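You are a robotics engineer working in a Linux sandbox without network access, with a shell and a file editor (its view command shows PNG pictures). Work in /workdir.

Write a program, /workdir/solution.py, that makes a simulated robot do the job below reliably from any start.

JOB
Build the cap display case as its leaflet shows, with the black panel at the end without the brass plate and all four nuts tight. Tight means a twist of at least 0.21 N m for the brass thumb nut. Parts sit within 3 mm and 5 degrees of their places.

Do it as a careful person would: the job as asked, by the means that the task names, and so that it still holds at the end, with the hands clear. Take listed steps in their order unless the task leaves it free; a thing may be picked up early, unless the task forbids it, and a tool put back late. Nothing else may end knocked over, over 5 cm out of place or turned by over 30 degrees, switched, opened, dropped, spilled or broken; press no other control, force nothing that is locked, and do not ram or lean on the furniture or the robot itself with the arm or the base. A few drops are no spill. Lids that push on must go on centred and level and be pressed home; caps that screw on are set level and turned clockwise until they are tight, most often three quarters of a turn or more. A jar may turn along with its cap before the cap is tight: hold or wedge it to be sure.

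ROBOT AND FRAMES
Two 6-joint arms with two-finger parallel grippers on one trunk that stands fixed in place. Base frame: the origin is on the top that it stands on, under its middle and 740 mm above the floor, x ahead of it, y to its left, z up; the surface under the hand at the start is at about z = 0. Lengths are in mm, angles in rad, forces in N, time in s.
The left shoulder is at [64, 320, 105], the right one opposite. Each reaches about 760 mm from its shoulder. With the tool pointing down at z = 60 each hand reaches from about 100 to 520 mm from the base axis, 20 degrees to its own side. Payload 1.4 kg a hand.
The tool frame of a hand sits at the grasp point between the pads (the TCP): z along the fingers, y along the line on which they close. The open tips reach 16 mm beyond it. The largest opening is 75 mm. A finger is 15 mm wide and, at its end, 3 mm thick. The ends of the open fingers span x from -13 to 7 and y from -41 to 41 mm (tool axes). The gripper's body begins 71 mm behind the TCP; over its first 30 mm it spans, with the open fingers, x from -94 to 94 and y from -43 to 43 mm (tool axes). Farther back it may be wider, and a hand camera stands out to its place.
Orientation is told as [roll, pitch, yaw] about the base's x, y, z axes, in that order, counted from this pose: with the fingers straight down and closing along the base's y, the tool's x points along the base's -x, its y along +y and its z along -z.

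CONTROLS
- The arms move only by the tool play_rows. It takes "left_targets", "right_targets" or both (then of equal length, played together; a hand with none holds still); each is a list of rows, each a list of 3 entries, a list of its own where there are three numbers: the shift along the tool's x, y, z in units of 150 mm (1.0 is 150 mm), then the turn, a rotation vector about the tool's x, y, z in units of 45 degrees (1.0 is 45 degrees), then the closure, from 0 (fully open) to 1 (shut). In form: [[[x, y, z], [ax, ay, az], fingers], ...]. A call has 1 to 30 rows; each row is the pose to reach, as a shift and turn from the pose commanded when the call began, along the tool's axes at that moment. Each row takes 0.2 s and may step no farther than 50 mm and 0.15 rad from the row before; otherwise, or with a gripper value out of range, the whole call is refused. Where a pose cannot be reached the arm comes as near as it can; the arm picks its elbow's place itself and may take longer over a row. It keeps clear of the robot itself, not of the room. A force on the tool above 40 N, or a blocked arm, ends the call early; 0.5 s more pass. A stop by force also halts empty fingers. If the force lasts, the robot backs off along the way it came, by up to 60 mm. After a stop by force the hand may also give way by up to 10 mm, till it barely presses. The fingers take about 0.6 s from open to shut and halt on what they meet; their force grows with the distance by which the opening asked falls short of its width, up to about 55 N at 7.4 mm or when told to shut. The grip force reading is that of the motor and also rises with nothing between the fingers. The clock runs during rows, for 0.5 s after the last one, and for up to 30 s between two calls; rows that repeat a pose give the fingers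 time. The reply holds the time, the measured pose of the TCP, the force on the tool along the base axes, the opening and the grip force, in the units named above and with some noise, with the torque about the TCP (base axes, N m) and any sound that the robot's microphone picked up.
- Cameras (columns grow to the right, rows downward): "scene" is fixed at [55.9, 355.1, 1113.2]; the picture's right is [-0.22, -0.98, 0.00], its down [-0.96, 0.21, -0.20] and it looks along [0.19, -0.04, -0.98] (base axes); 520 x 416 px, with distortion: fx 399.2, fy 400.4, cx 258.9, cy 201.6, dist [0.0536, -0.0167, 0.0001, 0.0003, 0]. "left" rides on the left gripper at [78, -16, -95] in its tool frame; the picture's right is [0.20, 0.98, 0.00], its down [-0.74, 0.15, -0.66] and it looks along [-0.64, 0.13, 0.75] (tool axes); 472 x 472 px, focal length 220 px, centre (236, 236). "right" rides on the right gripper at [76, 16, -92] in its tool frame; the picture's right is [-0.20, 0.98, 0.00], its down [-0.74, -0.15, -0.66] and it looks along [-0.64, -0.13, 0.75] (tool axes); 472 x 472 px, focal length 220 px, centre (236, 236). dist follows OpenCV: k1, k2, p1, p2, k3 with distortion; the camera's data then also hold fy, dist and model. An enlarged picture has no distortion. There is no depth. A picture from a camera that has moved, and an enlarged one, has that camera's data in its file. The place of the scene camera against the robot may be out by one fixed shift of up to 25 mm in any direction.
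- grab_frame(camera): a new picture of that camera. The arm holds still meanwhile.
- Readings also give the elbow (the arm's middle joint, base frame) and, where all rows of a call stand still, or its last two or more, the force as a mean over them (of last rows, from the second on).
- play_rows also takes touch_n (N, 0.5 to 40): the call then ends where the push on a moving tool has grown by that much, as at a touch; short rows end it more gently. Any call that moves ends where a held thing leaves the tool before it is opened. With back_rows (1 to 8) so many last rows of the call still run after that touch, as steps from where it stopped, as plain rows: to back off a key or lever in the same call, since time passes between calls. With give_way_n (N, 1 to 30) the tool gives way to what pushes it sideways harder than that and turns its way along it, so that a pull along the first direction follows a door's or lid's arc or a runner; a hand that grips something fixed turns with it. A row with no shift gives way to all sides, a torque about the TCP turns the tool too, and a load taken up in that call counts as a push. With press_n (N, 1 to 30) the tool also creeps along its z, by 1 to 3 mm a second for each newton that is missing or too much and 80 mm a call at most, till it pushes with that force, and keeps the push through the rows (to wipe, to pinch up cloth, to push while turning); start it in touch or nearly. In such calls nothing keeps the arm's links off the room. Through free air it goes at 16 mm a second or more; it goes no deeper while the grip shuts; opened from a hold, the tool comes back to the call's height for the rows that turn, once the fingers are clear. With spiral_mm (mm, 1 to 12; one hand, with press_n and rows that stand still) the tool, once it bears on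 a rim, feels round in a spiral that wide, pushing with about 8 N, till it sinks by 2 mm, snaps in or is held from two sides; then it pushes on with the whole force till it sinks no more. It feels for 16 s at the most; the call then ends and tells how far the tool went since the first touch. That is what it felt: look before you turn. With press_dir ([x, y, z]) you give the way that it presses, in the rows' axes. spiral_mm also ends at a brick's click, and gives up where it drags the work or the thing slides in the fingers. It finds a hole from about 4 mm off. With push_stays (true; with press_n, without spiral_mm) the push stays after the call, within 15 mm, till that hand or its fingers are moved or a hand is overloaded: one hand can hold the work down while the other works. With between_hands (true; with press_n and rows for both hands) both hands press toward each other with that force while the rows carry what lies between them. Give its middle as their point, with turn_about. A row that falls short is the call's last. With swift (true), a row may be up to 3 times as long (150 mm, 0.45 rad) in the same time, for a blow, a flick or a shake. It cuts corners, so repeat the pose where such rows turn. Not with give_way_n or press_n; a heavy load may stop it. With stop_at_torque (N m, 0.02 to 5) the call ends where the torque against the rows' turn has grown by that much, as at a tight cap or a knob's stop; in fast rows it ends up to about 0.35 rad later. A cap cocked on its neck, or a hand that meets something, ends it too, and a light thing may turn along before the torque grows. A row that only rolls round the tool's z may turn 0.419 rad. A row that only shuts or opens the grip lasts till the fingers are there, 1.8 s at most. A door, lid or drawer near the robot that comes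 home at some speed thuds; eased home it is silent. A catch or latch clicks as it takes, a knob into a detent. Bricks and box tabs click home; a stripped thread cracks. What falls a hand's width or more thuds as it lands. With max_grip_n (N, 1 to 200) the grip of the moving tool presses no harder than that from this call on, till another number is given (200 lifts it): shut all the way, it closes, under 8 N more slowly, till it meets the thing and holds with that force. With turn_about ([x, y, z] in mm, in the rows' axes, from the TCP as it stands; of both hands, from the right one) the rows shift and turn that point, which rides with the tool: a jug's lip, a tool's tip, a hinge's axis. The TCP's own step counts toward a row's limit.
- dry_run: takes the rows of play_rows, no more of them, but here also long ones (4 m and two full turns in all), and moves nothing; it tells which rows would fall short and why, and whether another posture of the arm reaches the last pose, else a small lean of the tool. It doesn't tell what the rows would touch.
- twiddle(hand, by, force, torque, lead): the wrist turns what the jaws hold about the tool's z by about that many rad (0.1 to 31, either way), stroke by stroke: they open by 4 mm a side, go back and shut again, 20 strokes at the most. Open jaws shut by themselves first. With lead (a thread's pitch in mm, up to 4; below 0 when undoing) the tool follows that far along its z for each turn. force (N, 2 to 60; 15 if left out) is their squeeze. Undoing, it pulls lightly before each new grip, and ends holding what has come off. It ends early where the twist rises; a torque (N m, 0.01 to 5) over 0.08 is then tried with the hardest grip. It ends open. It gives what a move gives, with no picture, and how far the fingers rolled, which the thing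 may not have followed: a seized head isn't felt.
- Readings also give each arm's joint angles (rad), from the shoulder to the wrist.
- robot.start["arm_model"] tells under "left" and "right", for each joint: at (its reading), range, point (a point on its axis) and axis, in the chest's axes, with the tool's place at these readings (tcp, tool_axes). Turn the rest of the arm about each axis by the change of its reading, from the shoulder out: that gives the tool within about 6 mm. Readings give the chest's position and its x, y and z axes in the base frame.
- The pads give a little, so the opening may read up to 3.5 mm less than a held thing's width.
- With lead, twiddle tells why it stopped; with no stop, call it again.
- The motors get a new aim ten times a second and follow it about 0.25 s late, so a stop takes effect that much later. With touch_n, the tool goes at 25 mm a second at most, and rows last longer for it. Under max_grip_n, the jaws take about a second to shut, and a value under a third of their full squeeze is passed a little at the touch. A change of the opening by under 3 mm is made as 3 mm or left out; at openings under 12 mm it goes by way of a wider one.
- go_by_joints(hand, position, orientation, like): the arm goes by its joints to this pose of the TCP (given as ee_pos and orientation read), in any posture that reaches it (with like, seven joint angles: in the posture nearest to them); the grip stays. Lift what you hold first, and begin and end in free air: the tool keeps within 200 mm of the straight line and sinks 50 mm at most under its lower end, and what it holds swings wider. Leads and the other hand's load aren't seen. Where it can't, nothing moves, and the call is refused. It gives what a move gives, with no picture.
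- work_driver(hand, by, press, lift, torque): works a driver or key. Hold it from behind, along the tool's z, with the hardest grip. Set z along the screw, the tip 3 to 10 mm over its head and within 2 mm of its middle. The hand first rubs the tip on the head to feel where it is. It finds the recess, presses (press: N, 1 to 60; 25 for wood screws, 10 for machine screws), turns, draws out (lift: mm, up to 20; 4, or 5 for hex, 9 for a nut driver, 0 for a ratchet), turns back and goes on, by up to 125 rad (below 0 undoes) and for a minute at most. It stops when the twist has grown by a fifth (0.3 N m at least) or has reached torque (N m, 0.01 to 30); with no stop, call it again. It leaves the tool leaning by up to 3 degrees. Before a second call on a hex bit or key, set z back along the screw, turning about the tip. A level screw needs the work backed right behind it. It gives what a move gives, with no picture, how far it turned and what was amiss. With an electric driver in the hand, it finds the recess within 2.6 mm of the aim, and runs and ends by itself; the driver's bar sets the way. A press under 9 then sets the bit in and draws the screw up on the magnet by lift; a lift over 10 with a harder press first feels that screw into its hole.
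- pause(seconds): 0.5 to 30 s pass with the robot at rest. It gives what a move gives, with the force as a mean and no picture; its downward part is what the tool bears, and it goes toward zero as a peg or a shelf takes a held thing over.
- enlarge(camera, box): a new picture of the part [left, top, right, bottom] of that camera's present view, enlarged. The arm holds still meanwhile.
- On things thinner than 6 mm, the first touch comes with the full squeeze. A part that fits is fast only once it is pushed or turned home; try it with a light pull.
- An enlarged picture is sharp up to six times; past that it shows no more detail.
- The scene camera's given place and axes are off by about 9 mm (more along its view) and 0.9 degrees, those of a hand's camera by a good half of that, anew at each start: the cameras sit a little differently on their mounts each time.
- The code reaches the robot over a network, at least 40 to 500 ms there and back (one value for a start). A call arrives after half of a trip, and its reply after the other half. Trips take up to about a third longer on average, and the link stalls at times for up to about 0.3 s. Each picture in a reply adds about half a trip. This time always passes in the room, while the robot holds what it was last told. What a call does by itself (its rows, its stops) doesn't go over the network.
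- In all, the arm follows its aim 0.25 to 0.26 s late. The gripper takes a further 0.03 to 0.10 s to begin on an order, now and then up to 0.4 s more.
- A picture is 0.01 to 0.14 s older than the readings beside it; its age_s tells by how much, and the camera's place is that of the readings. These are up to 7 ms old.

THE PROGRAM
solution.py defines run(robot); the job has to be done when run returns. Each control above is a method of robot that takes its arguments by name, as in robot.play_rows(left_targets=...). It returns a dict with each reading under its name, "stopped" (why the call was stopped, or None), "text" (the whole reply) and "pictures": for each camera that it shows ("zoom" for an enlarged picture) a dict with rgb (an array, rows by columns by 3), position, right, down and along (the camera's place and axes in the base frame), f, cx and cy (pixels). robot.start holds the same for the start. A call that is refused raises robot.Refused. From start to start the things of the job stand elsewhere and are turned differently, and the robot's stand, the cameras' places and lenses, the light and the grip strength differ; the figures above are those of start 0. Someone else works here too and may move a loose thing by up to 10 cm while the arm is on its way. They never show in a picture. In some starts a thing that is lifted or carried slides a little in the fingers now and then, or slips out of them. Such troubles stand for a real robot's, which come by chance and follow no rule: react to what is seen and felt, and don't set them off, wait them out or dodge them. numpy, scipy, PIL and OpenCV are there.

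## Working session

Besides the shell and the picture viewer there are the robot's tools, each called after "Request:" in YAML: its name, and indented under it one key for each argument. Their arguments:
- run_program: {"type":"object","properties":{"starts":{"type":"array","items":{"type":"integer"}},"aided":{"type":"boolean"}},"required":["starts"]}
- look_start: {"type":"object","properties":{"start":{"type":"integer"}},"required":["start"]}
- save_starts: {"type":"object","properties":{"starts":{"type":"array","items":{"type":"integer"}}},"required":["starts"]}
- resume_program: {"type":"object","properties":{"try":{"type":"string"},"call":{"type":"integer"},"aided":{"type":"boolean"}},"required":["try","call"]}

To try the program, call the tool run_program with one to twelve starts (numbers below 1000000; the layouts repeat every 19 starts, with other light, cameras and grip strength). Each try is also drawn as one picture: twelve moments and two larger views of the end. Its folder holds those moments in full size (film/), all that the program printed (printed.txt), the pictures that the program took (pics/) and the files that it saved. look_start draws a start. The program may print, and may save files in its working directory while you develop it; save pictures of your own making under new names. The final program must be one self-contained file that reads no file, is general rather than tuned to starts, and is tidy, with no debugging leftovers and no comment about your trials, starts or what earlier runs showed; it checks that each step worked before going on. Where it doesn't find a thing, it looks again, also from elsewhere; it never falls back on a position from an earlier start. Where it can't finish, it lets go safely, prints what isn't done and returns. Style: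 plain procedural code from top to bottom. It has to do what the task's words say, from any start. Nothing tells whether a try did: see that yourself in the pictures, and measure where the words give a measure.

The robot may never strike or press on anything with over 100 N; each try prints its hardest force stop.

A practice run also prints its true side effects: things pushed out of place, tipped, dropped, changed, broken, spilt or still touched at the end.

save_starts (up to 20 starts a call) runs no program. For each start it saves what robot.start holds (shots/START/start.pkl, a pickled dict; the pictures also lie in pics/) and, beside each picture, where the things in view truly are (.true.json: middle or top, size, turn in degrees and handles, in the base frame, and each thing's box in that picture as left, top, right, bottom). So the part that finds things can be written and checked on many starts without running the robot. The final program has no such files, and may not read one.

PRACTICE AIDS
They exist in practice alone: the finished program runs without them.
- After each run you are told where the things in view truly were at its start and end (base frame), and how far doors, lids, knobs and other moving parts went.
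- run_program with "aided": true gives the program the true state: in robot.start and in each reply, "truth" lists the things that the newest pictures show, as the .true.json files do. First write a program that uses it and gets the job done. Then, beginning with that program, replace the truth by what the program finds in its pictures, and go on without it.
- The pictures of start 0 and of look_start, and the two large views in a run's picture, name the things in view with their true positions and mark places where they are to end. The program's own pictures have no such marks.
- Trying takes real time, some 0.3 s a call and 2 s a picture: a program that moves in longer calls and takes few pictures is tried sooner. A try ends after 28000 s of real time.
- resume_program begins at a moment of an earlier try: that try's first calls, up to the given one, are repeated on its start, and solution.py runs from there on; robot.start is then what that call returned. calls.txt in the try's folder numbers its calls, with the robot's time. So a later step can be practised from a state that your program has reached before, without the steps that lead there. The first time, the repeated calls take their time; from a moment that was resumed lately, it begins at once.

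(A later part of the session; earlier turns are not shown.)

```bash
cd /workdir; cat src/p8*
```

```text
# ---------------------------------------------------------------- taking and putting

def tops_but(job, thing):
    return np.vstack([apply(other['pose'], other['kind']['tops']) for other in job['things'] if other is not thing])


def close_in(arm, goal):
    """Comes down the last stretch with open fingers."""
    glide(arm, up(14) @ goal, 10, rest=1)
    trim(arm)
    settle(arm, goal, 1.2)


def hover(arm, thing, grasp, opening):
    """Brings the open hand over a thing for a last look that it is still there."""
    kind = thing['kind']
    set_grip(arm, opening)
    go_to(arm, up(45) @ thing['pose'] @ grasp)
    shot = shoot(arm, portions(kind, thing['pose']))
    doubt, changes = [*np.divide(kind['lean'], 6), 0.01, 1.2, 1.2, 0.2], [kind.get('sways', []) + LATTICE]
    T, agree = best_fit([shot], dict(kind, changes=changes), thing['pose'], doubt, (6, 4, 3, 2, 1.5))
    check('hover', kind, T, agree, [shot], thing['pose'])
    if agree < kind['sure'] - 0.15:
        raise Trouble(f"the {kind['name']} is no longer in its place")
    thing['pose'] = T


def holds(arm, width):
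    return arm['grip'] == 1 and max(width - 4.5, 0.8) < arm['width'] < width + 3


def check_hold(arm, kind):
    if not holds(arm, kind['width']):
        log('WIDTH', arm['width'])
        raise Trouble(f"the {kind['name']} is not in the fingers")


def grip_thing(arm, thing, grasp):
    hover(arm, thing, grasp, thing['kind']['opening'])
    close_in(arm, thing['pose'] @ grasp)
    set_grip(arm, 0)
    log('gripped', arm['width'], six_of(inv(thing['pose'] @ grasp) @ tool_now(arm)) * [57, 57, 57, 1, 1, 1])
    check_hold(arm, thing['kind'])


def take(arm, thing, grasp):
    """Grips a thing and lifts it off."""
    kind = thing['kind']
    grip_thing(arm, thing, grasp)
    arm['thing'], arm['held'] = thing, inv(grasp)
    arm['bias'] = arm['bias'] + give(arm, arm['aim'], apply(arm['held'], kind['box'].mean(0)), [0, 0, kind['weight']])
    glide(arm, up(30) @ thing['pose'] @ grasp, 6, rest=1)
    log('lifted', (tool_now(arm) - tool_aim(arm))[:3, 3], arm['force'], arm['width'])
    check_hold(arm, kind)
    trim(arm)


def let_go(arm, opening):
    relax(arm)
    set_grip(arm, opening)
    arm['thing'] = None
    glide(arm, up(30) @ tool_aim(arm), 8)


def haul(arm, goal):
    """Pulls what the fingers hold along the table, leading the joints more and more till it follows."""
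    for _ in range(30):
        left = (goal - tool_now(arm))[:2, 3]
        if norm(left) < 3.5:
            return
        if norm(arm['force']) > 28:
            break
        trim(arm, 1)
        arm['aim'] = arm['q']
        glide(arm, shift(*-left * max(1 - 18 / norm(left), 0), 0) @ goal, 8, rest=1)
    log('haul', left, tool_now(arm)[2, 3] - goal[2, 3], arm['bias'] * 1000, arm['force'], arm['torque'])
    raise Trouble('it does not slide')


def shot_at_case(job, arm, close_ups):
    """A shot whose camera's place is put right by where the case shows in it, and how well the case agrees."""
    shot, case = shoot(arm, close_ups), job['case']['pose']
    seen, agree = best_fit([shot], job['case']['kind'], case, [0.002] * 3 + [1.2] * 3, (5, 3, 2, 1.5))
    check('case_' + arm['hand'], job['case']['kind'], seen, agree, [shot], case)
    return dict(shot, eye=case @ inv(seen) @ shot['eye']), agree


def fit_load(shots, kind, tool, held):
    """The pose of a held thing, which may have slid down or pivoted between the pads, and its agreement."""
    slides = [up(-z) for z in np.arange(0, min(np.ptp(kind['box'][:, 2]) / 3, 36), 4)]
    pivots = [inv(held) @ pivoted(np.eye(4), angle * DEG) @ held for angle in (-4, 4, -8, 8)]
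    best, T, agree = tool @ held, None, -1
    for changes in slides, pivots:
        for guess in [best @ change for change in changes]:
            seen, share, _ = fit(shots, kind['shape'], guess, [0.02] * 3 + [2] * 3, (8, 5, 3, 2, 1.5))
            if share > agree + 0.015:
                best, T, agree = guess, seen, share
    return T, agree


def look_at_load(job, arm, targets):
    """Finds how the arm holds its load, as the hands' cameras show it against the case.
    A nut is too well hidden for the other hand's camera."""
    kind, guess = arm['thing']['kind'], tool_now(arm) @ arm['held']
    close_ups = [target + corners((-20, 20), (-20, 20), (-15, 25)) for target in targets] + portions(kind, guess)
    arms = [arm] if kind is NUT else [arm, job[OTHER[arm['hand']]]]
    shots, case_agrees = zip(*[shot_at_case(job, each, close_ups) for each in arms])
    T, agree = fit_load(shots, kind, tool_now(arm), arm['held'])
    check('held', kind, T, agree, shots, guess, held=arm['held'])
    if len(arms) > 1 and max(case_agrees) < 0.3:
        raise Trouble('the plinth is no longer in its place')
    if agree < 0.35:
        raise Trouble(f"the {kind['name']} is not to be seen in the fingers")
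    arm['held'] = inv(tool_now(arm)) @ T


def hold_over(arm, seat, height):
    """Holds the load still at a height over its seat."""
    go_to(arm, up(height + 4) @ seat @ inv(arm['held']))
    trim(arm)
    settle(arm, up(height) @ seat @ inv(arm['held']), 2)
    check_hold(arm, arm['thing']['kind'])


def bring_over(job, arm, seat, entry, tips):
    """Brings the load to just over entry, with a look at it from higher up and another from there.
    Gives the tool's pose with the load seated, and its tips in the tool's frame."""
    gaps = [gap for gap in range(14, 33, 2) if leeway(arm, up(entry + gap + 4) @ seat @ inv(arm['held'])) > 0.01]
    for gap in gaps[-1:] + [8]:
        hold_over(arm, seat, entry + gap)
        look_at_load(job, arm, apply(up(entry) @ seat, tips))
    return seat @ inv(arm['held']), apply(arm['held'], tips)


def off_line(arm, seated, tips):
    """How far these points of the tool are, at the most, beside their places when the tool is at seated."""
    return norm((apply(tool_now(arm), tips) - apply(seated, tips))[:, :2]).max()


def height_over(arm, seated, tips):
    """How high these points of the tool are over their places when the tool is at seated."""
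    return (apply(tool_now(arm), tips) - apply(seated, tips))[:, 2]


def displaced(seated, tips, moves):
    """The tool's pose seated, changed so that its points tips make these moves (as nearly as they can)."""
    points = apply(seated, tips)
    middle, moves = points.mean(0), np.broadcast_to(moves, points.shape)
    levers = np.vstack([np.cross(lever, np.eye(3)) for lever in points - middle])
    turn = np.linalg.lstsq(levers, (moves - moves.mean(0)).ravel(), rcond=None)[0]
    return shift(*middle + moves.mean(0)) @ pose(rot(turn)) @ shift(*-middle) @ seated


def stir(arm, seated, tips, radius):
    """Presses the held thing down lightly, moves it round in a circle and turns it to and fro."""
    level, middle = up(height_over(arm, seated, tips).mean() - 1.5) @ seated, apply(seated, tips).mean(0)
    twist, path = radius / (norm(tips - tips.mean(0)).max() + 60), []
    for turn in np.linspace(0, 4 * np.pi, 26):
        part = min(turn / 2, 1, 2 * np.pi - turn / 2)
        move = flat(*(middle + rz(turn) @ [radius * part, 0, 0])[:2], part * twist * np.sin(1.5 * turn))
        path.append(joints_for(arm, move @ shift(*-middle[:2], 0) @ level))
    play(arm, path, give(arm, arm['q'], tips.mean(0), [0, 0, -3.5]))


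def lower(arm, seated, tips, low, patience=5):
    """Lowers the held thing to at most low over its seat, stirring it where it stalls.  Tells whether it got there."""
    stalls = 0
    while True:
        height = height_over(arm, seated, tips).max()
        log('lower %.1f' % height, (apply(tool_now(arm), tips) - apply(seated, tips)).round(1).tolist()[:2], arm['force'], arm['width'])
        if off_line(arm, seated, tips) > 8:
            return False
        if height < low:
            return True
        glide(arm, up(max(height - 24, low - 6)) @ seated, 3 if height < low + 10 else 5, rest=1)
        if height_over(arm, seated, tips).max() > max(height - 1.5, low):
            stalls += 1
            if stalls > patience:
                return False
            log('STIR', stalls, height_over(arm, seated, tips))
            stir(arm, seated, tips, 2 + stalls)


def feed(arm, seated, tips, entry, depth):
    """Lowers the load by depth onto the rod or peg that ends at entry; where it stalls, tries a little beside."""
    ahead = rz(yaw_of(seated @ pose(DOWN)))
    for aside in (-0.3, 0), (-1.8, 0), (1.2, 0), (-0.5, 1.3), (-0.5, -1.3), (-3.3, 0), (2.7, 0):
        beside = shift(*ahead @ [*aside, 0]) @ seated
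        settle(arm, up(entry + 3) @ beside, 0.5 if len(tips) == 1 else 1, tips)
        if lower(arm, beside, tips, entry - depth, 1):
            return
        log('PECK', aside)
    raise Trouble('it does not go on')


def thread_panel(arm, seated, tips, entry):
    """Feeds a panel's far corner into its slot, and then the near one."""
    along = seated[:3, :3] @ (tips[0] - tips[1]) / norm(tips[0] - tips[1])
    axes = np.array([along, np.cross([0, 0, 1], along), [0, 0, 1]])

    def corners_now():
        return (apply(tool_now(arm), tips) - apply(seated, tips)) @ axes.T - [0, 0, entry]

    def held_at(ahead, sides, heights):
        return displaced(seated, tips, np.c_[[ahead] * 2, sides, np.add(heights, entry)] @ axes)

    def sweep(ahead, swings, heights):
        turns = np.linspace(0, 2 * np.pi, int(4 * max(swings)) + 5)
        play(arm, [joints_for(arm, held_at(ahead, np.sin(turn) * np.array(swings), heights)) for turn in turns])

    def drops(corner, ahead, sides, heights):
        glide(arm, held_at(ahead, sides, heights), 3, rest=1)
        log('corner', corner, sides, corners_now().round(1).tolist(), arm['force'])
        if corners_now()[corner, 2] > -3.5:
            sweep(ahead, (5 - 5 * corner, 5), heights)
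            log('swept', corners_now().round(1).tolist(), arm['force'])
        return corners_now()[corner, 2] < -3.5

    for ahead, side in (-1, 0), (-2, 0), (-3, 1.2), (-3, -1.2):
        settle(arm, held_at(ahead, (side, side), (3, 14)), 0.6, tips[:1])
        if drops(0, ahead, (side, side), (-8, 3)):
            break
    else:
        raise Trouble('the panel does not go into its far slot')
    for side in 0, 0, 1.2, -1.2:
        glide(arm, held_at(1, (0, side), (-9, 4)), 3)
        sweep(3.5, (2.5, 0), (-9, 4))
        ahead, far_side, _ = corners_now()[0]
        log('pushed', corners_now().round(1).tolist(), arm['force'])
        settle(arm, held_at(ahead, (far_side, side), (-9, 3)), 0.7, tips[1:])
        if drops(1, ahead + 2, (far_side, side), (-13, -8)):
            return
    raise Trouble('the panel does not go into its near slot')


def thread(job, arm, seat, entry, tips):
    """Brings the load's tips onto their rods or into their slots, which begin at entry over the seat,
    and a low thing all the way down, a tall one half way."""
    seated, spots = bring_over(job, arm, seat, entry, tips)
    if len(tips) == 2:
        thread_panel(arm, seated, spots, entry)
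    else:
        feed(arm, seated, spots, entry, 4.5)
    if not lower(arm, seated, spots, entry / 2 + 4 if entry > 50 else 4.5):
        raise Trouble('it does not go down')
    if entry > 50:
        look_at_load(job, arm, apply(up(entry) @ seat, tips))
        log('half way %.1f' % off_line(arm, seat @ inv(arm['held']), apply(arm['held'], tips)))
        if off_line(arm, seat @ inv(arm['held']), apply(arm['held'], tips)) > 6.5:
            raise Trouble('it has gone down beside its place')


def keep_trying(arm, action):
    """Does something with the load in the hand, again where it fails while the load is still there."""
    for left in 3, 2, 1, 0:
        try:
            return action()
        except Trouble as trouble:
            log('AGAIN', trouble)
            if not left or not holds(arm, arm['thing']['kind']['width']):
                raise


def carry(job, arm, thing, seat, lift, entry, tips):
    """Takes a thing and puts it at seat.  Its points tips have to be threaded from entry over the seat on."""
    kind, tops = thing['kind'], tops_but(job, thing)
    worth, grasp, seat = choose_grasp(arm, kind, thing['pose'], seat, tops, lift, entry + 8)
    log('grasp', kind['name'], '%.2f tilt %.0f' % (worth, np.arccos(-grasp[2, 2]) / DEG), apply(grasp, PADS))
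    take(arm, thing, grasp)
    tips = tips[np.argsort(-apply(arm['held'], tips)[:, 2])]
    keep_trying(arm, lambda: thread(job, arm, seat, entry, tips) if entry else hold_over(arm, seat, 8))
    thing['pose'], arm['thing'] = seat, None
    angle = ease_of_putting(arm, kind, seat @ inv(arm['held']), tops, entry + 8)[1]
    if angle:
        set_grip(arm, 0, 10)
        glide(arm, pivoted(tool_aim(arm), angle), 8, rest=2)
        set_grip(arm, 0)
        arm['held'] = inv(pivoted(inv(arm['held']), angle))
    lower(arm, seat @ inv(arm['held']), apply(arm['held'], tips), 4.5)
    log('DOWN' if height_over(arm, seat @ inv(arm['held']), apply(arm['held'], tips)).max() < 4.5 else 'NOT DOWN')
    let_go(arm, kind['opening'])


def set_again(job, arm, thing, seat, tips):
    """Takes a tall thing that is on its rod or in its slots already, turns it true and sets it down."""
    kind, yaw = thing['kind'], yaw_of(thing['pose'])
    seat = flat(*seat[:2, 3], yaw - wrap(yaw - yaw_of(seat), 2 * np.pi / kind['fold']), seat[2, 3])
    grasp = choose_grasp(arm, dict(kind, fold=1), thing['pose'], seat, tops_but(job, thing), 30, 30)[1]
    take(arm, thing, grasp)
    glide(arm, up(30) @ seat @ grasp, 6, rest=1)
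    thing['pose'], arm['thing'] = seat, None
    lower(arm, seat @ grasp, apply(inv(grasp), tips), 4.5)
    let_go(arm, kind['opening'])


def put_back(arm):
    """Sets the load back upright where it was taken; where it stalls, tries a little beside."""
    place, foot = arm['thing']['pose'], [(0, 0, arm['thing']['kind']['box'][:, 2].min() + 8)]
    seated = flat(*apply(place, foot)[0, :2], yaw_of(place), place[2, 3]) @ inv(arm['held'])
    tips = apply(arm['held'], foot)
    go_to(arm, up(50) @ seated)
    trim(arm)
    for aside in 0, 2, -2, 4, -4, 0:
        settle(arm, up(45) @ seated @ shift(0, aside, 0), 0.7, tips)
        log('PUT BACK', aside)
        if lower(arm, seated @ shift(0, aside, 0), tips, 4.5, 1):
            return


def put_down(arm):
    """Puts back what the hand still holds, and opens it.  A thing that it has lost is taken to be under it."""
    thing = arm['thing']
    if thing and holds(arm, thing['kind']['width']):
        put_back(arm)
    elif thing:
        under = tool_now(arm) @ arm['held']
        if norm((under - thing['pose'])[:2, 3]) > 12:
            thing['pose'] = flat(*under[:2, 3], yaw_of(under), thing['kind']['rests'])
    if arm['grip'] == 1:
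        let_go(arm, min(arm['width'] + 20, 75))
    rise(arm)


def confirm(job, arm, thing):
    """Checks in a picture, and if in doubt in more, that a thing sits where it was put."""
    kind, seat = thing['kind'], thing['pose']

    def in_place(T):
        return norm((inv(seat) @ T)[:3, 3] * [kind['width'] > 5, 1, 1]) < 4
    shot, _ = shot_at_case(job, arm, portions(kind, seat))
    T, agree, _ = fit([shot], kind['shape'], seat, [0.004] * 3 + [1.5] * 3, (4, 3, 2, 1.5))
    check('confirm', kind, T, agree, [shot], seat)
    if agree > kind['sure'] and in_place(T):
        return
    by_edges = {key: value for key, value in kind.items() if key != 'plain'}
    T, _ = locate(arm, dict(by_edges, changes=[[up(z) for z in (4, 8, 12, 16)]]), seat, 8)
    if T is None or not in_place(T):
        thing['pose'] = seat if T is None else T
        raise Trouble(f"the {kind['name']} does not sit in its place")


# ---------------------------------------------------------------- screwing

def best_stroke(arm, seat, tops):
    """The tilt, and the first and last heading, with which the hand swings farthest round a rod."""
    headings = np.arctan2(*(seat[:3, 3] - shoulder(arm['hand']))[1::-1]) + np.arange(55, -56, -5) * DEG
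    strokes = []
    for tilt in np.arange(15, 41, 5) * DEG:
        easy = [ease(arm, seat @ nut_grasp(tilt, heading), tops, 20) > 0.06 for heading in headings]
        labels, count = ndimage.label(easy)
        strokes += [(tilt, *headings[labels == k + 1][[0, -1]]) for k in range(count)]
    if not strokes:
        raise Trouble('the rod is out of reach')
    return max(strokes, key=lambda stroke: stroke[1] - stroke[2] - 0.6 * stroke[0])


def swing(arm, nut_place, tilt, start, end, push=0.0):
    """Swings the hand round the nut's axis from one heading to another."""
    headings = np.linspace(start, end, int(abs(end - start) / 0.135) + 2)
    play(arm, [joints_for(arm, nut_place @ nut_grasp(tilt, heading)) for heading in [*headings[1:], end]], push)


def start_nut(job, arm, seat, tilt, heading, last):
    """Sets the held nut on the tip of its rod, turns it in under a light push and feels that the thread holds it."""
    seated, tips = bring_over(job, arm, seat, ROD_TOP - seat[2, 3], np.zeros((1, 3)))
    feed(arm, seated, tips, ROD_TOP - seat[2, 3], 2.2)
    level, places = up(height_over(arm, seated, tips)[0]) @ seated, []
    for side in 7, -7, 0:
        glide(arm, level @ shift(0, side, 0), 4, rest=1)
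        places.append(apply(tool_now(arm), tips)[0])
    log('captive', norm(places[0] - places[1]))
    if norm(places[0] - places[1]) > 8:
        raise Trouble('the nut does not sit on its rod')
    swing(arm, up(THREAD_TURNS) @ seat, tilt, heading, last, give(arm, arm['q'], PADS, [0, 0, -4]))
    turned, height = tool_aim(arm), apply(tool_now(arm), tips)[0, 2]
    glide(arm, up(9) @ turned, 4, rest=1)
    rise_by = apply(tool_now(arm), tips)[0, 2] - height
    log('pulled %.1f from %.1f' % (rise_by, height - seat[2, 3]), arm['force'])
    if rise_by > 6.5:
        raise Trouble('the thread does not take the nut')
    glide(arm, turned, 4, rest=1)


def screw_down(arm, seat, turns, tilt, first, last):
    """Turns a nut down its rod, about so many turns: in whole strokes with a light grip, then bit by bit
    till the twist says that it is tight.  The hand begins at the last heading of a stroke."""
    while turns > -THREAD_TURNS - 1:
        place, near_end = up(max(turns, 0)) @ seat, turns < 0.9
        set_grip(arm, 38)
        swing(arm, place, tilt, last, first)
        trim(arm, 0.4)
        set_grip(arm, 0, 200 if near_end else 15)
        check_hold(arm, NUT)
        headings = np.linspace(first, last, int((first - last) / (7 * DEG)) + 2 if near_end else 2)
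        for start, end in zip(headings, headings[1:]):
            turns -= (start - end) / (2 * np.pi)
            swing(arm, place, tilt, start, end)
            log('twist %.2f' % turns, arm['torque'][2], arm['width'])
            if near_end and arm['torque'][2] > 0.46:
                return
    raise Trouble('the nut does not get tight')
```

```bash
cd /workdir; cat src/p2*; ls runs/032_start52 | head -50; ls runs/032_start52/ | wc -l
```

```text
# ---------------------------------------------------------------- moving

FRICTION = np.array([6.0, 8.0, 7.5, 6.0, 5.5, 5.5]) / 1000
STIFFNESS = np.array([80.0, 80.0, 80.0, 10.0, 10.0, 10.0]) * 1000
BACKLASH = 0.0023
ABOVE_ALL = 178.0


def read_pose(reply, hand):
    R = Rotation.from_euler('xyz', reply[hand + '_orientation']).as_matrix() @ DOWN
    return pose(R, reply[hand + '_ee_pos'])


def camera_pose(picture):
    axes = np.array([picture['right'], picture['down'], picture['along']]).T
    return pose(Rotation.from_matrix(axes).as_matrix(), picture['position'])


def new_arm(robot, hand):
    """An arm's state.  'fault' holds the errors of its stand (6), joints (6) and camera mount (6)."""
    tool = read_pose(robot.start, hand)
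    q = inverse(hand, tool)
    return dict(robot=robot, hand=hand, lens=inv(tool) @ camera_pose(robot.start['pictures'][hand]),
                fault=np.zeros(18), sent=tool, q=q, aim=q, way=np.zeros(6), bias=np.zeros(6),
                grip=0.0, width=robot.start[hand + '_gripper_width'], thing=None, whim=0.0,
                dice=np.random.default_rng(1))


def sag(q):
    """How far the gears yield to the arm's weight, by their spring and their backlash."""
    fore, pitch = q[1] + q[2] - np.pi / 2, q[1] + q[2] + q[3] - np.pi
    wrist, swing = -1.8 * np.sin(pitch), -0.66 * np.sin(q[4]) * np.cos(pitch)
    elbow = wrist + 5.4 * np.cos(fore) + 1.5 * np.sin(fore)
    lean = elbow + 8.9 * np.sin(q[1])
    return np.array([0, 0.62 * lean + 4.6 * (np.tanh((lean + 0.5) / 0.4) - 1), 1.1 * elbow, 3.6 * wrist,
                     8.4 * swing + 1.55 * np.tanh(swing / 0.03), 0]) / 1000


def tool_at(arm, q, fault=None):
    """Where the tool truly is at these joint readings."""
    fault = arm['fault'] if fault is None else fault
    return nudge(fault[:6]) @ forward(arm['hand'], q + fault[6:12] + sag(q))


def lens_at(arm, q, fault=None):
    fault = arm['fault'] if fault is None else fault
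    return tool_at(arm, q, fault) @ arm['lens'] @ nudge(fault[12:])


def joints_for(arm, T):
    q = inverse(arm['hand'], inv(nudge(arm['fault'][:6])) @ T) - arm['fault'][6:12]
    return q - sag(q - sag(q - sag(q)))


def tool_now(arm):
    return tool_at(arm, arm['q'])


def tool_aim(arm):
    return tool_at(arm, arm['aim'])


def joint_ends(arm):
    """The lowest and highest readings of the joints: an end is met by the reading or by the true angle."""
    errors = arm['fault'][6:12]
    return LOW + np.maximum(0.02 - errors, 0), HIGH - np.maximum(0.02 + errors, 0)


def leeway(arm, T):
    """The least angle left to any joint's end at this pose; negative where it can't be taken."""
    q = joints_for(arm, T)
    if np.isnan(q[0]):
        return -1.0
    low, high = joint_ends(arm)
    return min((q - low).min(), (high - q).min(), self_clearance(arm['hand'], q) / 150)


def hand_points(arm):
    """The corners of the hand and of what it holds, which may hang a little low, in the tool's frame."""
    load = [apply(arm['held'] @ up(z), arm['thing']['kind']['box']) for z in (0, -12) if arm['thing']]
    return np.vstack(hand_parts(arm['width']) + [camera_box(arm['hand'])] + load)


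def take_reading(arm, tool):
    """Keeps the joint angles; the base joint's link follows its motor with backlash."""
    q = inverse(arm['hand'], tool)
    q[0] = np.clip(arm['q'][0], q[0] - BACKLASH, q[0] + BACKLASH)
    arm['q'] = q


def take_reply(arm, reply):
    hand = arm['hand']
    take_reading(arm, read_pose(reply, hand))
    arm['width'] = reply[hand + '_gripper_width']
    arm['force'], arm['torque'] = np.array(reply[hand + '_ft_force']), np.array(reply[hand + '_wrist_torque'])


def restart_command(arm):
    """Sets the commanded pose anew to where the arm is, so that later rows count from a known pose."""
    hand = arm['hand']
    T = forward(hand, np.clip(arm['q'], LOW, HIGH))
    angles = Rotation.from_matrix(T[:3, :3] @ DOWN).as_euler('xyz')
    try:
        take_reply(arm, arm['robot'].go_by_joints(hand=hand, position=T[:3, 3].tolist(), orientation=angles.tolist()))
    except arm['robot'].Refused:
        pass
    arm['sent'], arm['aim'], arm['way'], arm['bias'] = T, arm['q'], np.zeros(6), np.zeros(6)


def give(arm, q, point, force):
    """How far the soft joints have to be led for this point of the tool to push with force."""
    here = apply(forward(arm['hand'], q), point)
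    slopes = [(apply(forward(arm['hand'], q + 1e-4 * change), point) - here) / 1e-4 for change in np.eye(6)]
    return np.array(slopes) @ force / STIFFNESS


def play(arm, path, push=0.0, **options):
    """Plays joint angles, a row each, leading every joint by its friction and by push."""
    hand, poses, sent, (low, high) = arm['hand'], [], arm['sent'], joint_ends(arm)
    for q in path:
        if np.isnan(q[0]):
            raise Trouble('a pose is out of reach')
        arm['way'] = np.clip(arm['way'] + (q - arm['aim']) / 0.003, -1, 1)
        arm['aim'] = q
        lead = arm['bias'] + arm['way'] * FRICTION + push
        goal = forward(hand, np.clip(q + lead, low - 0.025, high + 0.025))
        step = six_of(inv(sent) @ goal)
        count = int(max(norm(step[:3]) / 0.145, norm(step[3:]) / 48)) + 1
        poses += [between(sent, goal, (k + 1) / count) for k in range(count)]
        sent = goal
    for first in range(0, len(poses), 30):
        steps = [six_of(inv(arm['sent']) @ T) for T in poses[first:first + 30]]
        rows = [[(s[3:] / 150).tolist(), (s[:3] / (np.pi / 4)).tolist(), arm['grip']] for s in steps]
        reply = arm['robot'].play_rows(**{hand + '_targets': rows}, **options)
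        arm['sent'] = poses[first + len(rows) - 1]
        take_reply(arm, reply)
        if reply['stopped'] or any('out of reach' in key for key in reply):
            restart_command(arm)
            if reply['stopped']:
                raise Trouble(f"the arm was {reply['stopped']}")
            if norm((tool_now(arm) - tool_at(arm, path[-1]))[:3, 3]) > 25:
                raise Trouble('a pose is out of reach')
            return


def eased(count):
    return (1 - np.cos(np.pi * np.arange(1, count + 1) / count)) / 2


def glide(arm, goal, step=15.0, rest=0):
    """Moves the tool along a straight line."""
    start = tool_aim(arm)
    change = six_of(inv(start) @ goal)
    count = int(1.5 * max(norm(change[3:]), 300 * norm(change[:3])) / step) + 1
    path = [joints_for(arm, between(start, goal, part)) for part in eased(count)]
    play(arm, path + path[-1:] * rest)


def raised(arm, q, floor):
    """The joint angles with the shoulder leant back, then the elbow opened, till hand and load are above floor."""
    q, points = q.copy(), hand_points(arm)
    while apply(tool_at(arm, q), points)[:, 2].min() < floor and q[2] > LOW[2]:
        q[1 if q[1] > -0.8 else 2] -= 0.01
    return q


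def drawn_in(arm, q, reach=290.0):
    """Joint angles that hold the tool as q does, but no farther out than reach."""
    T = tool_at(arm, q)
    out = T[:2, 3] - shoulder(arm['hand'])[:2]
    for radius in np.arange(reach, norm(out), 20.0):
        nearer = shift(*(out * (radius / norm(out) - 1)), 0) @ T
        if leeway(arm, nearer) > 0.02:
            return joints_for(arm, nearer)
    return q


def travel(arm, goal, step=40.0, rest=0, floor=ABOVE_ALL):
    """Goes by the joints to the joint angles goal, over everything on the table and drawn in while it swings."""
    stops = [arm['aim'], raised(arm, arm['aim'], floor), raised(arm, goal, floor), goal]
    if abs(goal[0] - arm['aim'][0]) > 0.3:
        stops[2:2] = [drawn_in(arm, stops[1]), drawn_in(arm, stops[2])]
    path = []
    for k, (start, end) in enumerate(zip(stops, stops[1:])):
        if abs(end - start).max() > 1e-6:
            count = int(1.3 * norm((end - start) * [400, 400, 350, 300, 250, 250]) / step) + 1
            leg = [start + part * (end - start) for part in eased(count)]
            path += [raised(arm, q, floor) for q in leg] if 0 < k < len(stops) - 2 else leg
    play(arm, path + [goal] * rest)


def straight_above(arm, T):
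    """The pose over T at which the hand and its load clear everything, or as near to that as the arm gets."""
    points = hand_points(arm)
    while apply(T, points)[:, 2].min() < ABOVE_ALL and leeway(arm, up(4) @ T) > 0.01:
        T = up(4) @ T
    return T


def rise(arm):
    here = tool_aim(arm)
    above = straight_above(arm, here)
    if above is not here:
        glide(arm, above)


def go_to(arm, goal):
    """Rises, crosses over everything on the table and comes straight down to goal."""
    points = hand_points(arm)
    if norm((apply(tool_aim(arm), points) - apply(goal, points))[:, :2]).max() > 8:
        rise(arm)
        start, end = tool_aim(arm), straight_above(arm, goal)
        line = [between(start, end, part) for part in np.linspace(0, 1, 20)]
        if all(leeway(arm, T) > 0 and apply(T, points)[:, 2].min() > ABOVE_ALL - 2 for T in line):
            glide(arm, end, 25)
        else:
            travel(arm, joints_for(arm, end), 25 if arm['thing'] else 40)
    glide(arm, goal, 12, rest=1)


def trim(arm, gain=0.7):
    """After a move: leads each joint from now on by what it has fallen short of its aim."""
    arm['bias'] = arm['bias'] + gain * (arm['aim'] - arm['q'])


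def settle(arm, goal, near=1.0, points=PADS[None]):
    """Brings the tool to goal in free air, till these points of it are that near to their places sideways."""
    if abs(joints_for(arm, goal) - arm['aim']).max() > 1e-6:
        glide(arm, goal, 5, rest=1)
    bias = arm['bias']
    for k in range(14):
        miss = apply(tool_now(arm), points) - apply(goal, points)
        if DEV.get('talk'): log('settle', k, miss, 'aim', arm['aim'].round(3) * 1000, 'off', (arm['q'] - arm['aim']) * 1000, 'bias', arm['bias'] * 1000, arm['force'], arm['torque'])  # dev
        if norm(miss * [1, 1, 0.35]).max() < near * (1 + k / 20):
            break
        if norm(miss).max() > (8 if k > 3 else 30):
            log('MISS', k, miss)
            arm['bias'] = bias
            raise Trouble('something is in the way')
        lead = 0.8 * (arm['aim'] - arm['q'])
        way = np.clip(arm['way'] + lead / FRICTION, -1, 1) if k else arm['way']
        arm['bias'], arm['way'] = arm['bias'] + lead - (way - arm['way']) * FRICTION, way
        play(arm, [arm['aim']] * 2)
    DEV['settle'].append((near, k, norm(miss * [1, 1, 0.35]).max()))


def relax(arm):
    """Takes the lead off the joints, so that the hand neither pushes nor pulls."""
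    bias = arm['bias']
    for part in (0.6, 0.3, 0) if abs(bias).max() > 0.04 else (0,):
        arm['aim'], arm['bias'], arm['way'] = arm['q'], part * bias, np.zeros(6)
        play(arm, [arm['aim']] * 2)


def set_grip(arm, width, force=200):
    """Opens the fingers to width, or shuts them with force for a width of 0."""
    arm['grip'] = 1.0 if width == 0 else float(np.clip(1 - width / 75.5, 0, 1))
    play(arm, [arm['aim']] * 2, max_grip_n=force)


calls.txt
film
film.png
k0007_over_plinth.pkl
k0094_plate.pkl
k0096_over_plinth.pkl
k0096_scene_plinth.pkl
k0097_over_plinth.pkl
k0199_survey_post.pkl
k0209_locate_post.pkl
k0218_locate_post.pkl
k0228_locate_post.pkl
k0238_locate_post.pkl
k0258_survey_cap.pkl
k0267_locate_cap.pkl
k0288_survey_long.pkl
k0300_locate_long.pkl
k0312_locate_long.pkl
k0324_locate_long.pkl
k0337_locate_long.pkl
k0349_locate_long.pkl
k0356_over_long.pkl
k0369_locate_long.pkl
k0381_locate_long.pkl
k0393_locate_long.pkl
k0413_survey_short.pkl
k0426_locate_short.pkl
k0446_survey_black.pkl
k0458_locate_black.pkl
k0481_survey_lid.pkl
k0493_locate_lid.pkl
k0513_survey_nut.pkl
k0523_locate_nut.pkl
k0533_locate_nut.pkl
k0542_locate_nut.pkl
k0552_locate_nut.pkl
k0557_hover_nut.pkl
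k0577_hover_nut.pkl
k0600_hover_nut.pkl
k0620_hover_nut.pkl
k0644_hover_lid.pkl
k0673_locate_lid.pkl
k0680_hover_plinth.pkl
k0713_locate_plinth.pkl
k0719_hover_plinth.pkl
k0747_locate_plinth.pkl
k0753_hover_plinth.pkl
k0779_locate_plinth.pkl
k0786_hover_cap.pkl
k0800_case_left_plinth.pkl
129
```

```bash
cd /workdir; cat src/p1*; cat src/dev* 2>/dev/null | head -150; ls src
```

```text
"""Builds the cap display case.  Lengths are in mm, angles in rad, poses are 4 x 4 matrices."""
import itertools

import cv2
import numpy as np
from scipy import ndimage
from scipy.spatial.transform import Rotation


class Trouble(Exception):
    """A step did not work."""


# ---------------------------------------------------------------- poses

DEG = np.pi / 180


def rot(vector):
    return cv2.Rodrigues(np.array(vector, float))[0]


def rotvec(R):
    return Rotation.from_matrix(R).as_rotvec()


def rx(angle):
    return rot([angle, 0, 0])


def ry(angle):
    return rot([0, angle, 0])


def rz(angle):
    return rot([0, 0, angle])


def pose(R=np.eye(3), place=(0, 0, 0)):
    T = np.eye(4)
    T[:3, :3], T[:3, 3] = R, place
    return T


def shift(x, y, z):
    return pose(place=(x, y, z))


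def up(height):
    return shift(0, 0, height)


def flat(x, y, yaw=0.0, z=0.0):
    return pose(rz(yaw), (x, y, z))


def nudge(six):
    return pose(rot(six[:3]), six[3:6])


def six_of(T):
    return np.r_[rotvec(T[:3, :3]), T[:3, 3]]


def inv(T):
    return pose(T[:3, :3].T, -T[:3, :3].T @ T[:3, 3])


def apply(T, points):
    return np.asarray(points, float) @ T[:3, :3].T + T[:3, 3]


def between(A, B, part):
    turn = rot(part * rotvec(A[:3, :3].T @ B[:3, :3]))
    return pose(A[:3, :3] @ turn, A[:3, 3] + part * (B[:3, 3] - A[:3, 3]))


def yaw_of(T):
    return np.arctan2(T[1, 0] - T[0, 1], T[0, 0] + T[1, 1])


def wrap(angle, period=2 * np.pi):
    return (angle + period / 2) % period - period / 2


def norm(vectors):
    return np.linalg.norm(vectors, axis=-1)


def corners(xs, ys, zs):
    return np.array(list(itertools.product(xs, ys, zs)), float)


# ---------------------------------------------------------------- the arms' geometry

DOWN = np.diag([-1.0, 1.0, -1.0])
SIDE = {'left': 1.0, 'right': -1.0}
LOW = np.array([-2.58, -1.535, 0.55, -1.535, -1.535, -2.059])
HIGH = np.array([2.58, 2.059, 3.054, 1.535, 1.535, 2.059])
UPPER, FORE, FORE_BEND = 264.0, np.hypot(245.0, 60.0), np.arctan2(60.0, 245.0)
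WRIST_TO_TCP = pose(DOWN, (-44, 0, -166.3))
PADS = np.array([-3.0, 0.0, 8.0])


def shoulder(hand):
    return np.array([60.0, 300.0 * SIDE[hand], 105.0])


def forward(hand, q):
    """The tool's pose at the joint angles: base yaw, shoulder, elbow, wrist pitch, wrist yaw, roll."""
    T = pose(rz(q[0]), shoulder(hand)) @ pose(ry(q[1]), (20, 0, 0))
    T = T @ pose(ry(q[2] - np.pi / 2), (0, 0, UPPER)) @ pose(ry(q[3] - np.pi / 2), (245, 0, 60))
    return T @ pose(rx(q[4]) @ rz(q[5]), (0, 0, -74)) @ WRIST_TO_TCP


def inverse(hand, T):
    """The joint angles for a pose of the tool; not numbers where the arm is too short."""
    wrist = apply(T, WRIST_TO_TCP[:3, 3]) - shoulder(hand)
    yaw = np.arctan2(wrist[1], wrist[0])
    R = rz(-yaw) @ T[:3, :3] @ DOWN
    pitch, swing, roll = np.arctan2(R[0, 2], R[2, 2]), -np.arcsin(R[1, 2]), np.arctan2(R[1, 0], R[1, 1])
    out, up = np.hypot(*wrist[:2]) - 20 + 74 * np.sin(pitch), wrist[2] + 74 * np.cos(pitch)
    span = np.hypot(out, up)
    if not UPPER - FORE < span < UPPER + FORE:
        return np.full(6, np.nan)
    lean = np.arctan2(out, up) - np.arccos((UPPER ** 2 + span ** 2 - FORE ** 2) / (2 * UPPER * span))
    elbow = np.pi - np.arccos((UPPER ** 2 + FORE ** 2 - span ** 2) / (2 * UPPER * FORE)) + FORE_BEND
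    return np.array([yaw, lean, elbow, pitch - lean - elbow + np.pi, swing, roll])


def pointing(place, tilt, heading, roll=0.0):
    """A pose of the tool whose fingers lean from straight down by tilt toward heading."""
    return pose(rz(heading) @ ry(-tilt) @ rz(roll) @ DOWN, place)


def hand_parts(width):
    """Two fingers and their carriage as corner points in the tool's frame."""
    parts = []
    for side in (-1, 1):
        inner = side * width / 2
        parts.append(np.vstack([corners((-13, 7), (inner, inner + side * 3.5), (16,)),
                                corners((-90, 8), (inner, inner + side * 12), (-55,)),
                                corners((-62, 6), (inner + side * 23,), (-44, -55))]))
    return parts + [corners((-95, 8), (-50, 50), (-55, -110))]


def camera_box(hand):
    return corners((72, 98), (-6 * SIDE[hand], -29 * SIDE[hand]), (-89, -116))


def self_clearance(hand, q):
    """How far the hand stays from its own upper arm, the other arm's column, the mast and the stand's foot."""
    outline = np.vstack([[(88, -17 * SIDE[hand], -112), (45, -10 * SIDE[hand], -118)],
                         corners((-85, 0), (-56, 0, 56), (-60,)), corners((-3,), (-37, 37), (10, -25))])
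    points = apply(forward(hand, q), outline)
    root, way = shoulder(hand) + rz(q[0]) @ [20, 0, 0], rz(q[0]) @ ry(q[1]) @ [0, 0, 1]
    upper_arm = norm(points - root - np.clip((points - root) @ way, 0, UPPER)[:, None] * way) - 61
    column, mast = norm(points[:, :2] - shoulder(hand)[:2] * [1, -1]) - 76, norm(points[:, :2] - [25, 0]) - 42
    beyond = abs(points) - [110, 416, 70]
    foot = norm(np.maximum(beyond, 0)) + np.minimum(beyond.max(1), 0) - 2
    return np.min([upper_arm, column, mast, foot])


import pickle, os, time, sys
np.set_printoptions(precision=2, suppress=True, linewidth=200)
DEV = dict(calls=0, truth={}, t0=time.time(), settle=[], n=0)
def log(*a):
    with open('out.txt', 'a') as f: print('[%d]' % DEV['calls'], *a, file=f)
class Proxy:
    def __init__(s, r):
        s.r = r; s.start = r.start; s.Refused = r.Refused; s.note(r.start)
        DEV['true0'] = DEV['truth'].get('case plinth', [None])[0]
    def note(s, r):
        new = {}
        for t in r.get('truth') or []: new.setdefault(t['name'], []).append(t)
        DEV['truth'].update(new)
    def __getattr__(s, n):
        f = getattr(s.r, n)
        def g(**k):
            DEV['calls'] += 1
            r = f(**k)
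            DEV['last'] = r; s.note(r)
            if r.get('stopped'): log('STOPPED', n, r['stopped'])
            for key in r:
                if 'out of reach' in key or 'sound' in key or 'heard' in key: log('NOTE', key, r[key])
            return r
        return g
NAMES = {'plinth': 'case plinth', 'plinth with posts': 'case plinth', 'case': 'case plinth', 'lid': 'case lid', 'nut': 'brass thumb nut', 'cap block': 'cap block', 'post': 'slotted post', 'short panel': 'short panel', 'black panel': 'back panel', 'long panel': 'long panel'}
def true_of(kind, T):
    p = DEV.get('true0')
    if not p or 'frame' not in DEV or NAMES[kind['name']] not in DEV['truth']: return ''
    M = DEV['frame'] @ inv(flat(*p['centre'][:2], np.radians(p['yaw'] + 90)))
    c = apply(T, kind['box'].mean(0))
    t = min(DEV['truth'][NAMES[kind['name']]], key=lambda t: norm(apply(M, t['centre']) - c))
    return 'err%s' % (apply(M, t['centre']) - c)[:2].round(0)
def pack(shots):
    return [dict(s, hidden=np.packbits(s['hidden']), pictures=[dict(p, rgb=cv2.imencode('.jpg', p['rgb'], [1, 95])[1]) for p in s['pictures']]) for s in shots]
def keep(tag, shots, **more):
    pickle.dump(dict(shots=pack(shots), **more), open('k%04d_%s.pkl' % (DEV['calls'], tag), 'wb'))
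def check(tag, kind, T, agree, shots, guess, **more):
    d = six_of(inv(guess) @ T)
    log(tag, kind['name'], T[:3, 3].round(1), 'd', (d[:3] / DEG).round(1), d[3:].round(1), 'yaw %.1f' % (yaw_of(T) / DEG), 'lean', (T[:2, 2] / DEG).round(1), 'agree %.2f' % agree, true_of(kind, T))
    if kind['name'] == 'plinth': more['shape'] = kind['shape']
    keep(tag + '_' + kind['name'].split()[0], shots, T=T, guess=guess, kind=kind['name'], **more)
def kinds(): return {k['name']: k for k in (PLINTH, LID, NUT, BLOCK, POST, SHORT, BLACK, LONG)}
def checkpoint(job, k):
    class P(pickle.Pickler):
        def persistent_id(s, o):
            if isinstance(o, Proxy): return 'robot'
            if isinstance(o, dict) and 'pattern' in o: return o['name']
    with open('state%d.pkl' % k, 'wb') as f: P(f).dump((job, k, {x: DEV.get(x) for x in ('calls', 'frame', 'true0')}))
    log('CHECKPOINT', k, 'real %.0f s' % (time.time() - DEV['t0']))
def load_state(path, robot=None):
    class U(pickle.Unpickler):
        def persistent_load(s, i): return robot if i == 'robot' else kinds().get(i, PLINTH)
    job, k, dev = U(open(path, 'rb')).load()
    for t in job['things']: t.setdefault('built', False)
    for h in SIDE: job[h].setdefault('whim', 0.0)
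    for t in job['things']:
        if t['built'] and (t['kind'] is POST or t['kind'] is LID):
            place = (inv(job['case']['pose']) @ t['pose'])[:3, 3]
            add_to_case(job, post_shape(2.0) if t['kind'] is POST else frame_shape(), place)
    return job, k, dev
def restore(job, robot):
    if not RESUME: return 0
    old, k, dev = load_state(RESUME, robot)
    job.update(old); DEV.update(dev)
    if 'scene picture' not in job:
        job['scene picture'] = pickle.load(open('/workdir/shots/%s/start.pkl' % RESUME.split('start')[1].split('/')[0], 'rb'))['pictures']['scene']
    if k > 1: job.setdefault('lid pose', the_lid(job)['pose'])
    return k + ('/027_' in RESUME and k > 15)
def finish():
    pickle.dump((DEV['settle'], DEV.get('stiff')), open('settle.pkl', 'wb'))
    print('calls', DEV['calls'], 'real %.0f' % (time.time() - DEV['t0']))


dev.py
e1.py
e2.py
e3.py
e4.py
kin.py
p1.py
p2.py
p3.py
p4.py
p5.py
p6.py
p7.py
p8.py
p9.py
s1.py
```

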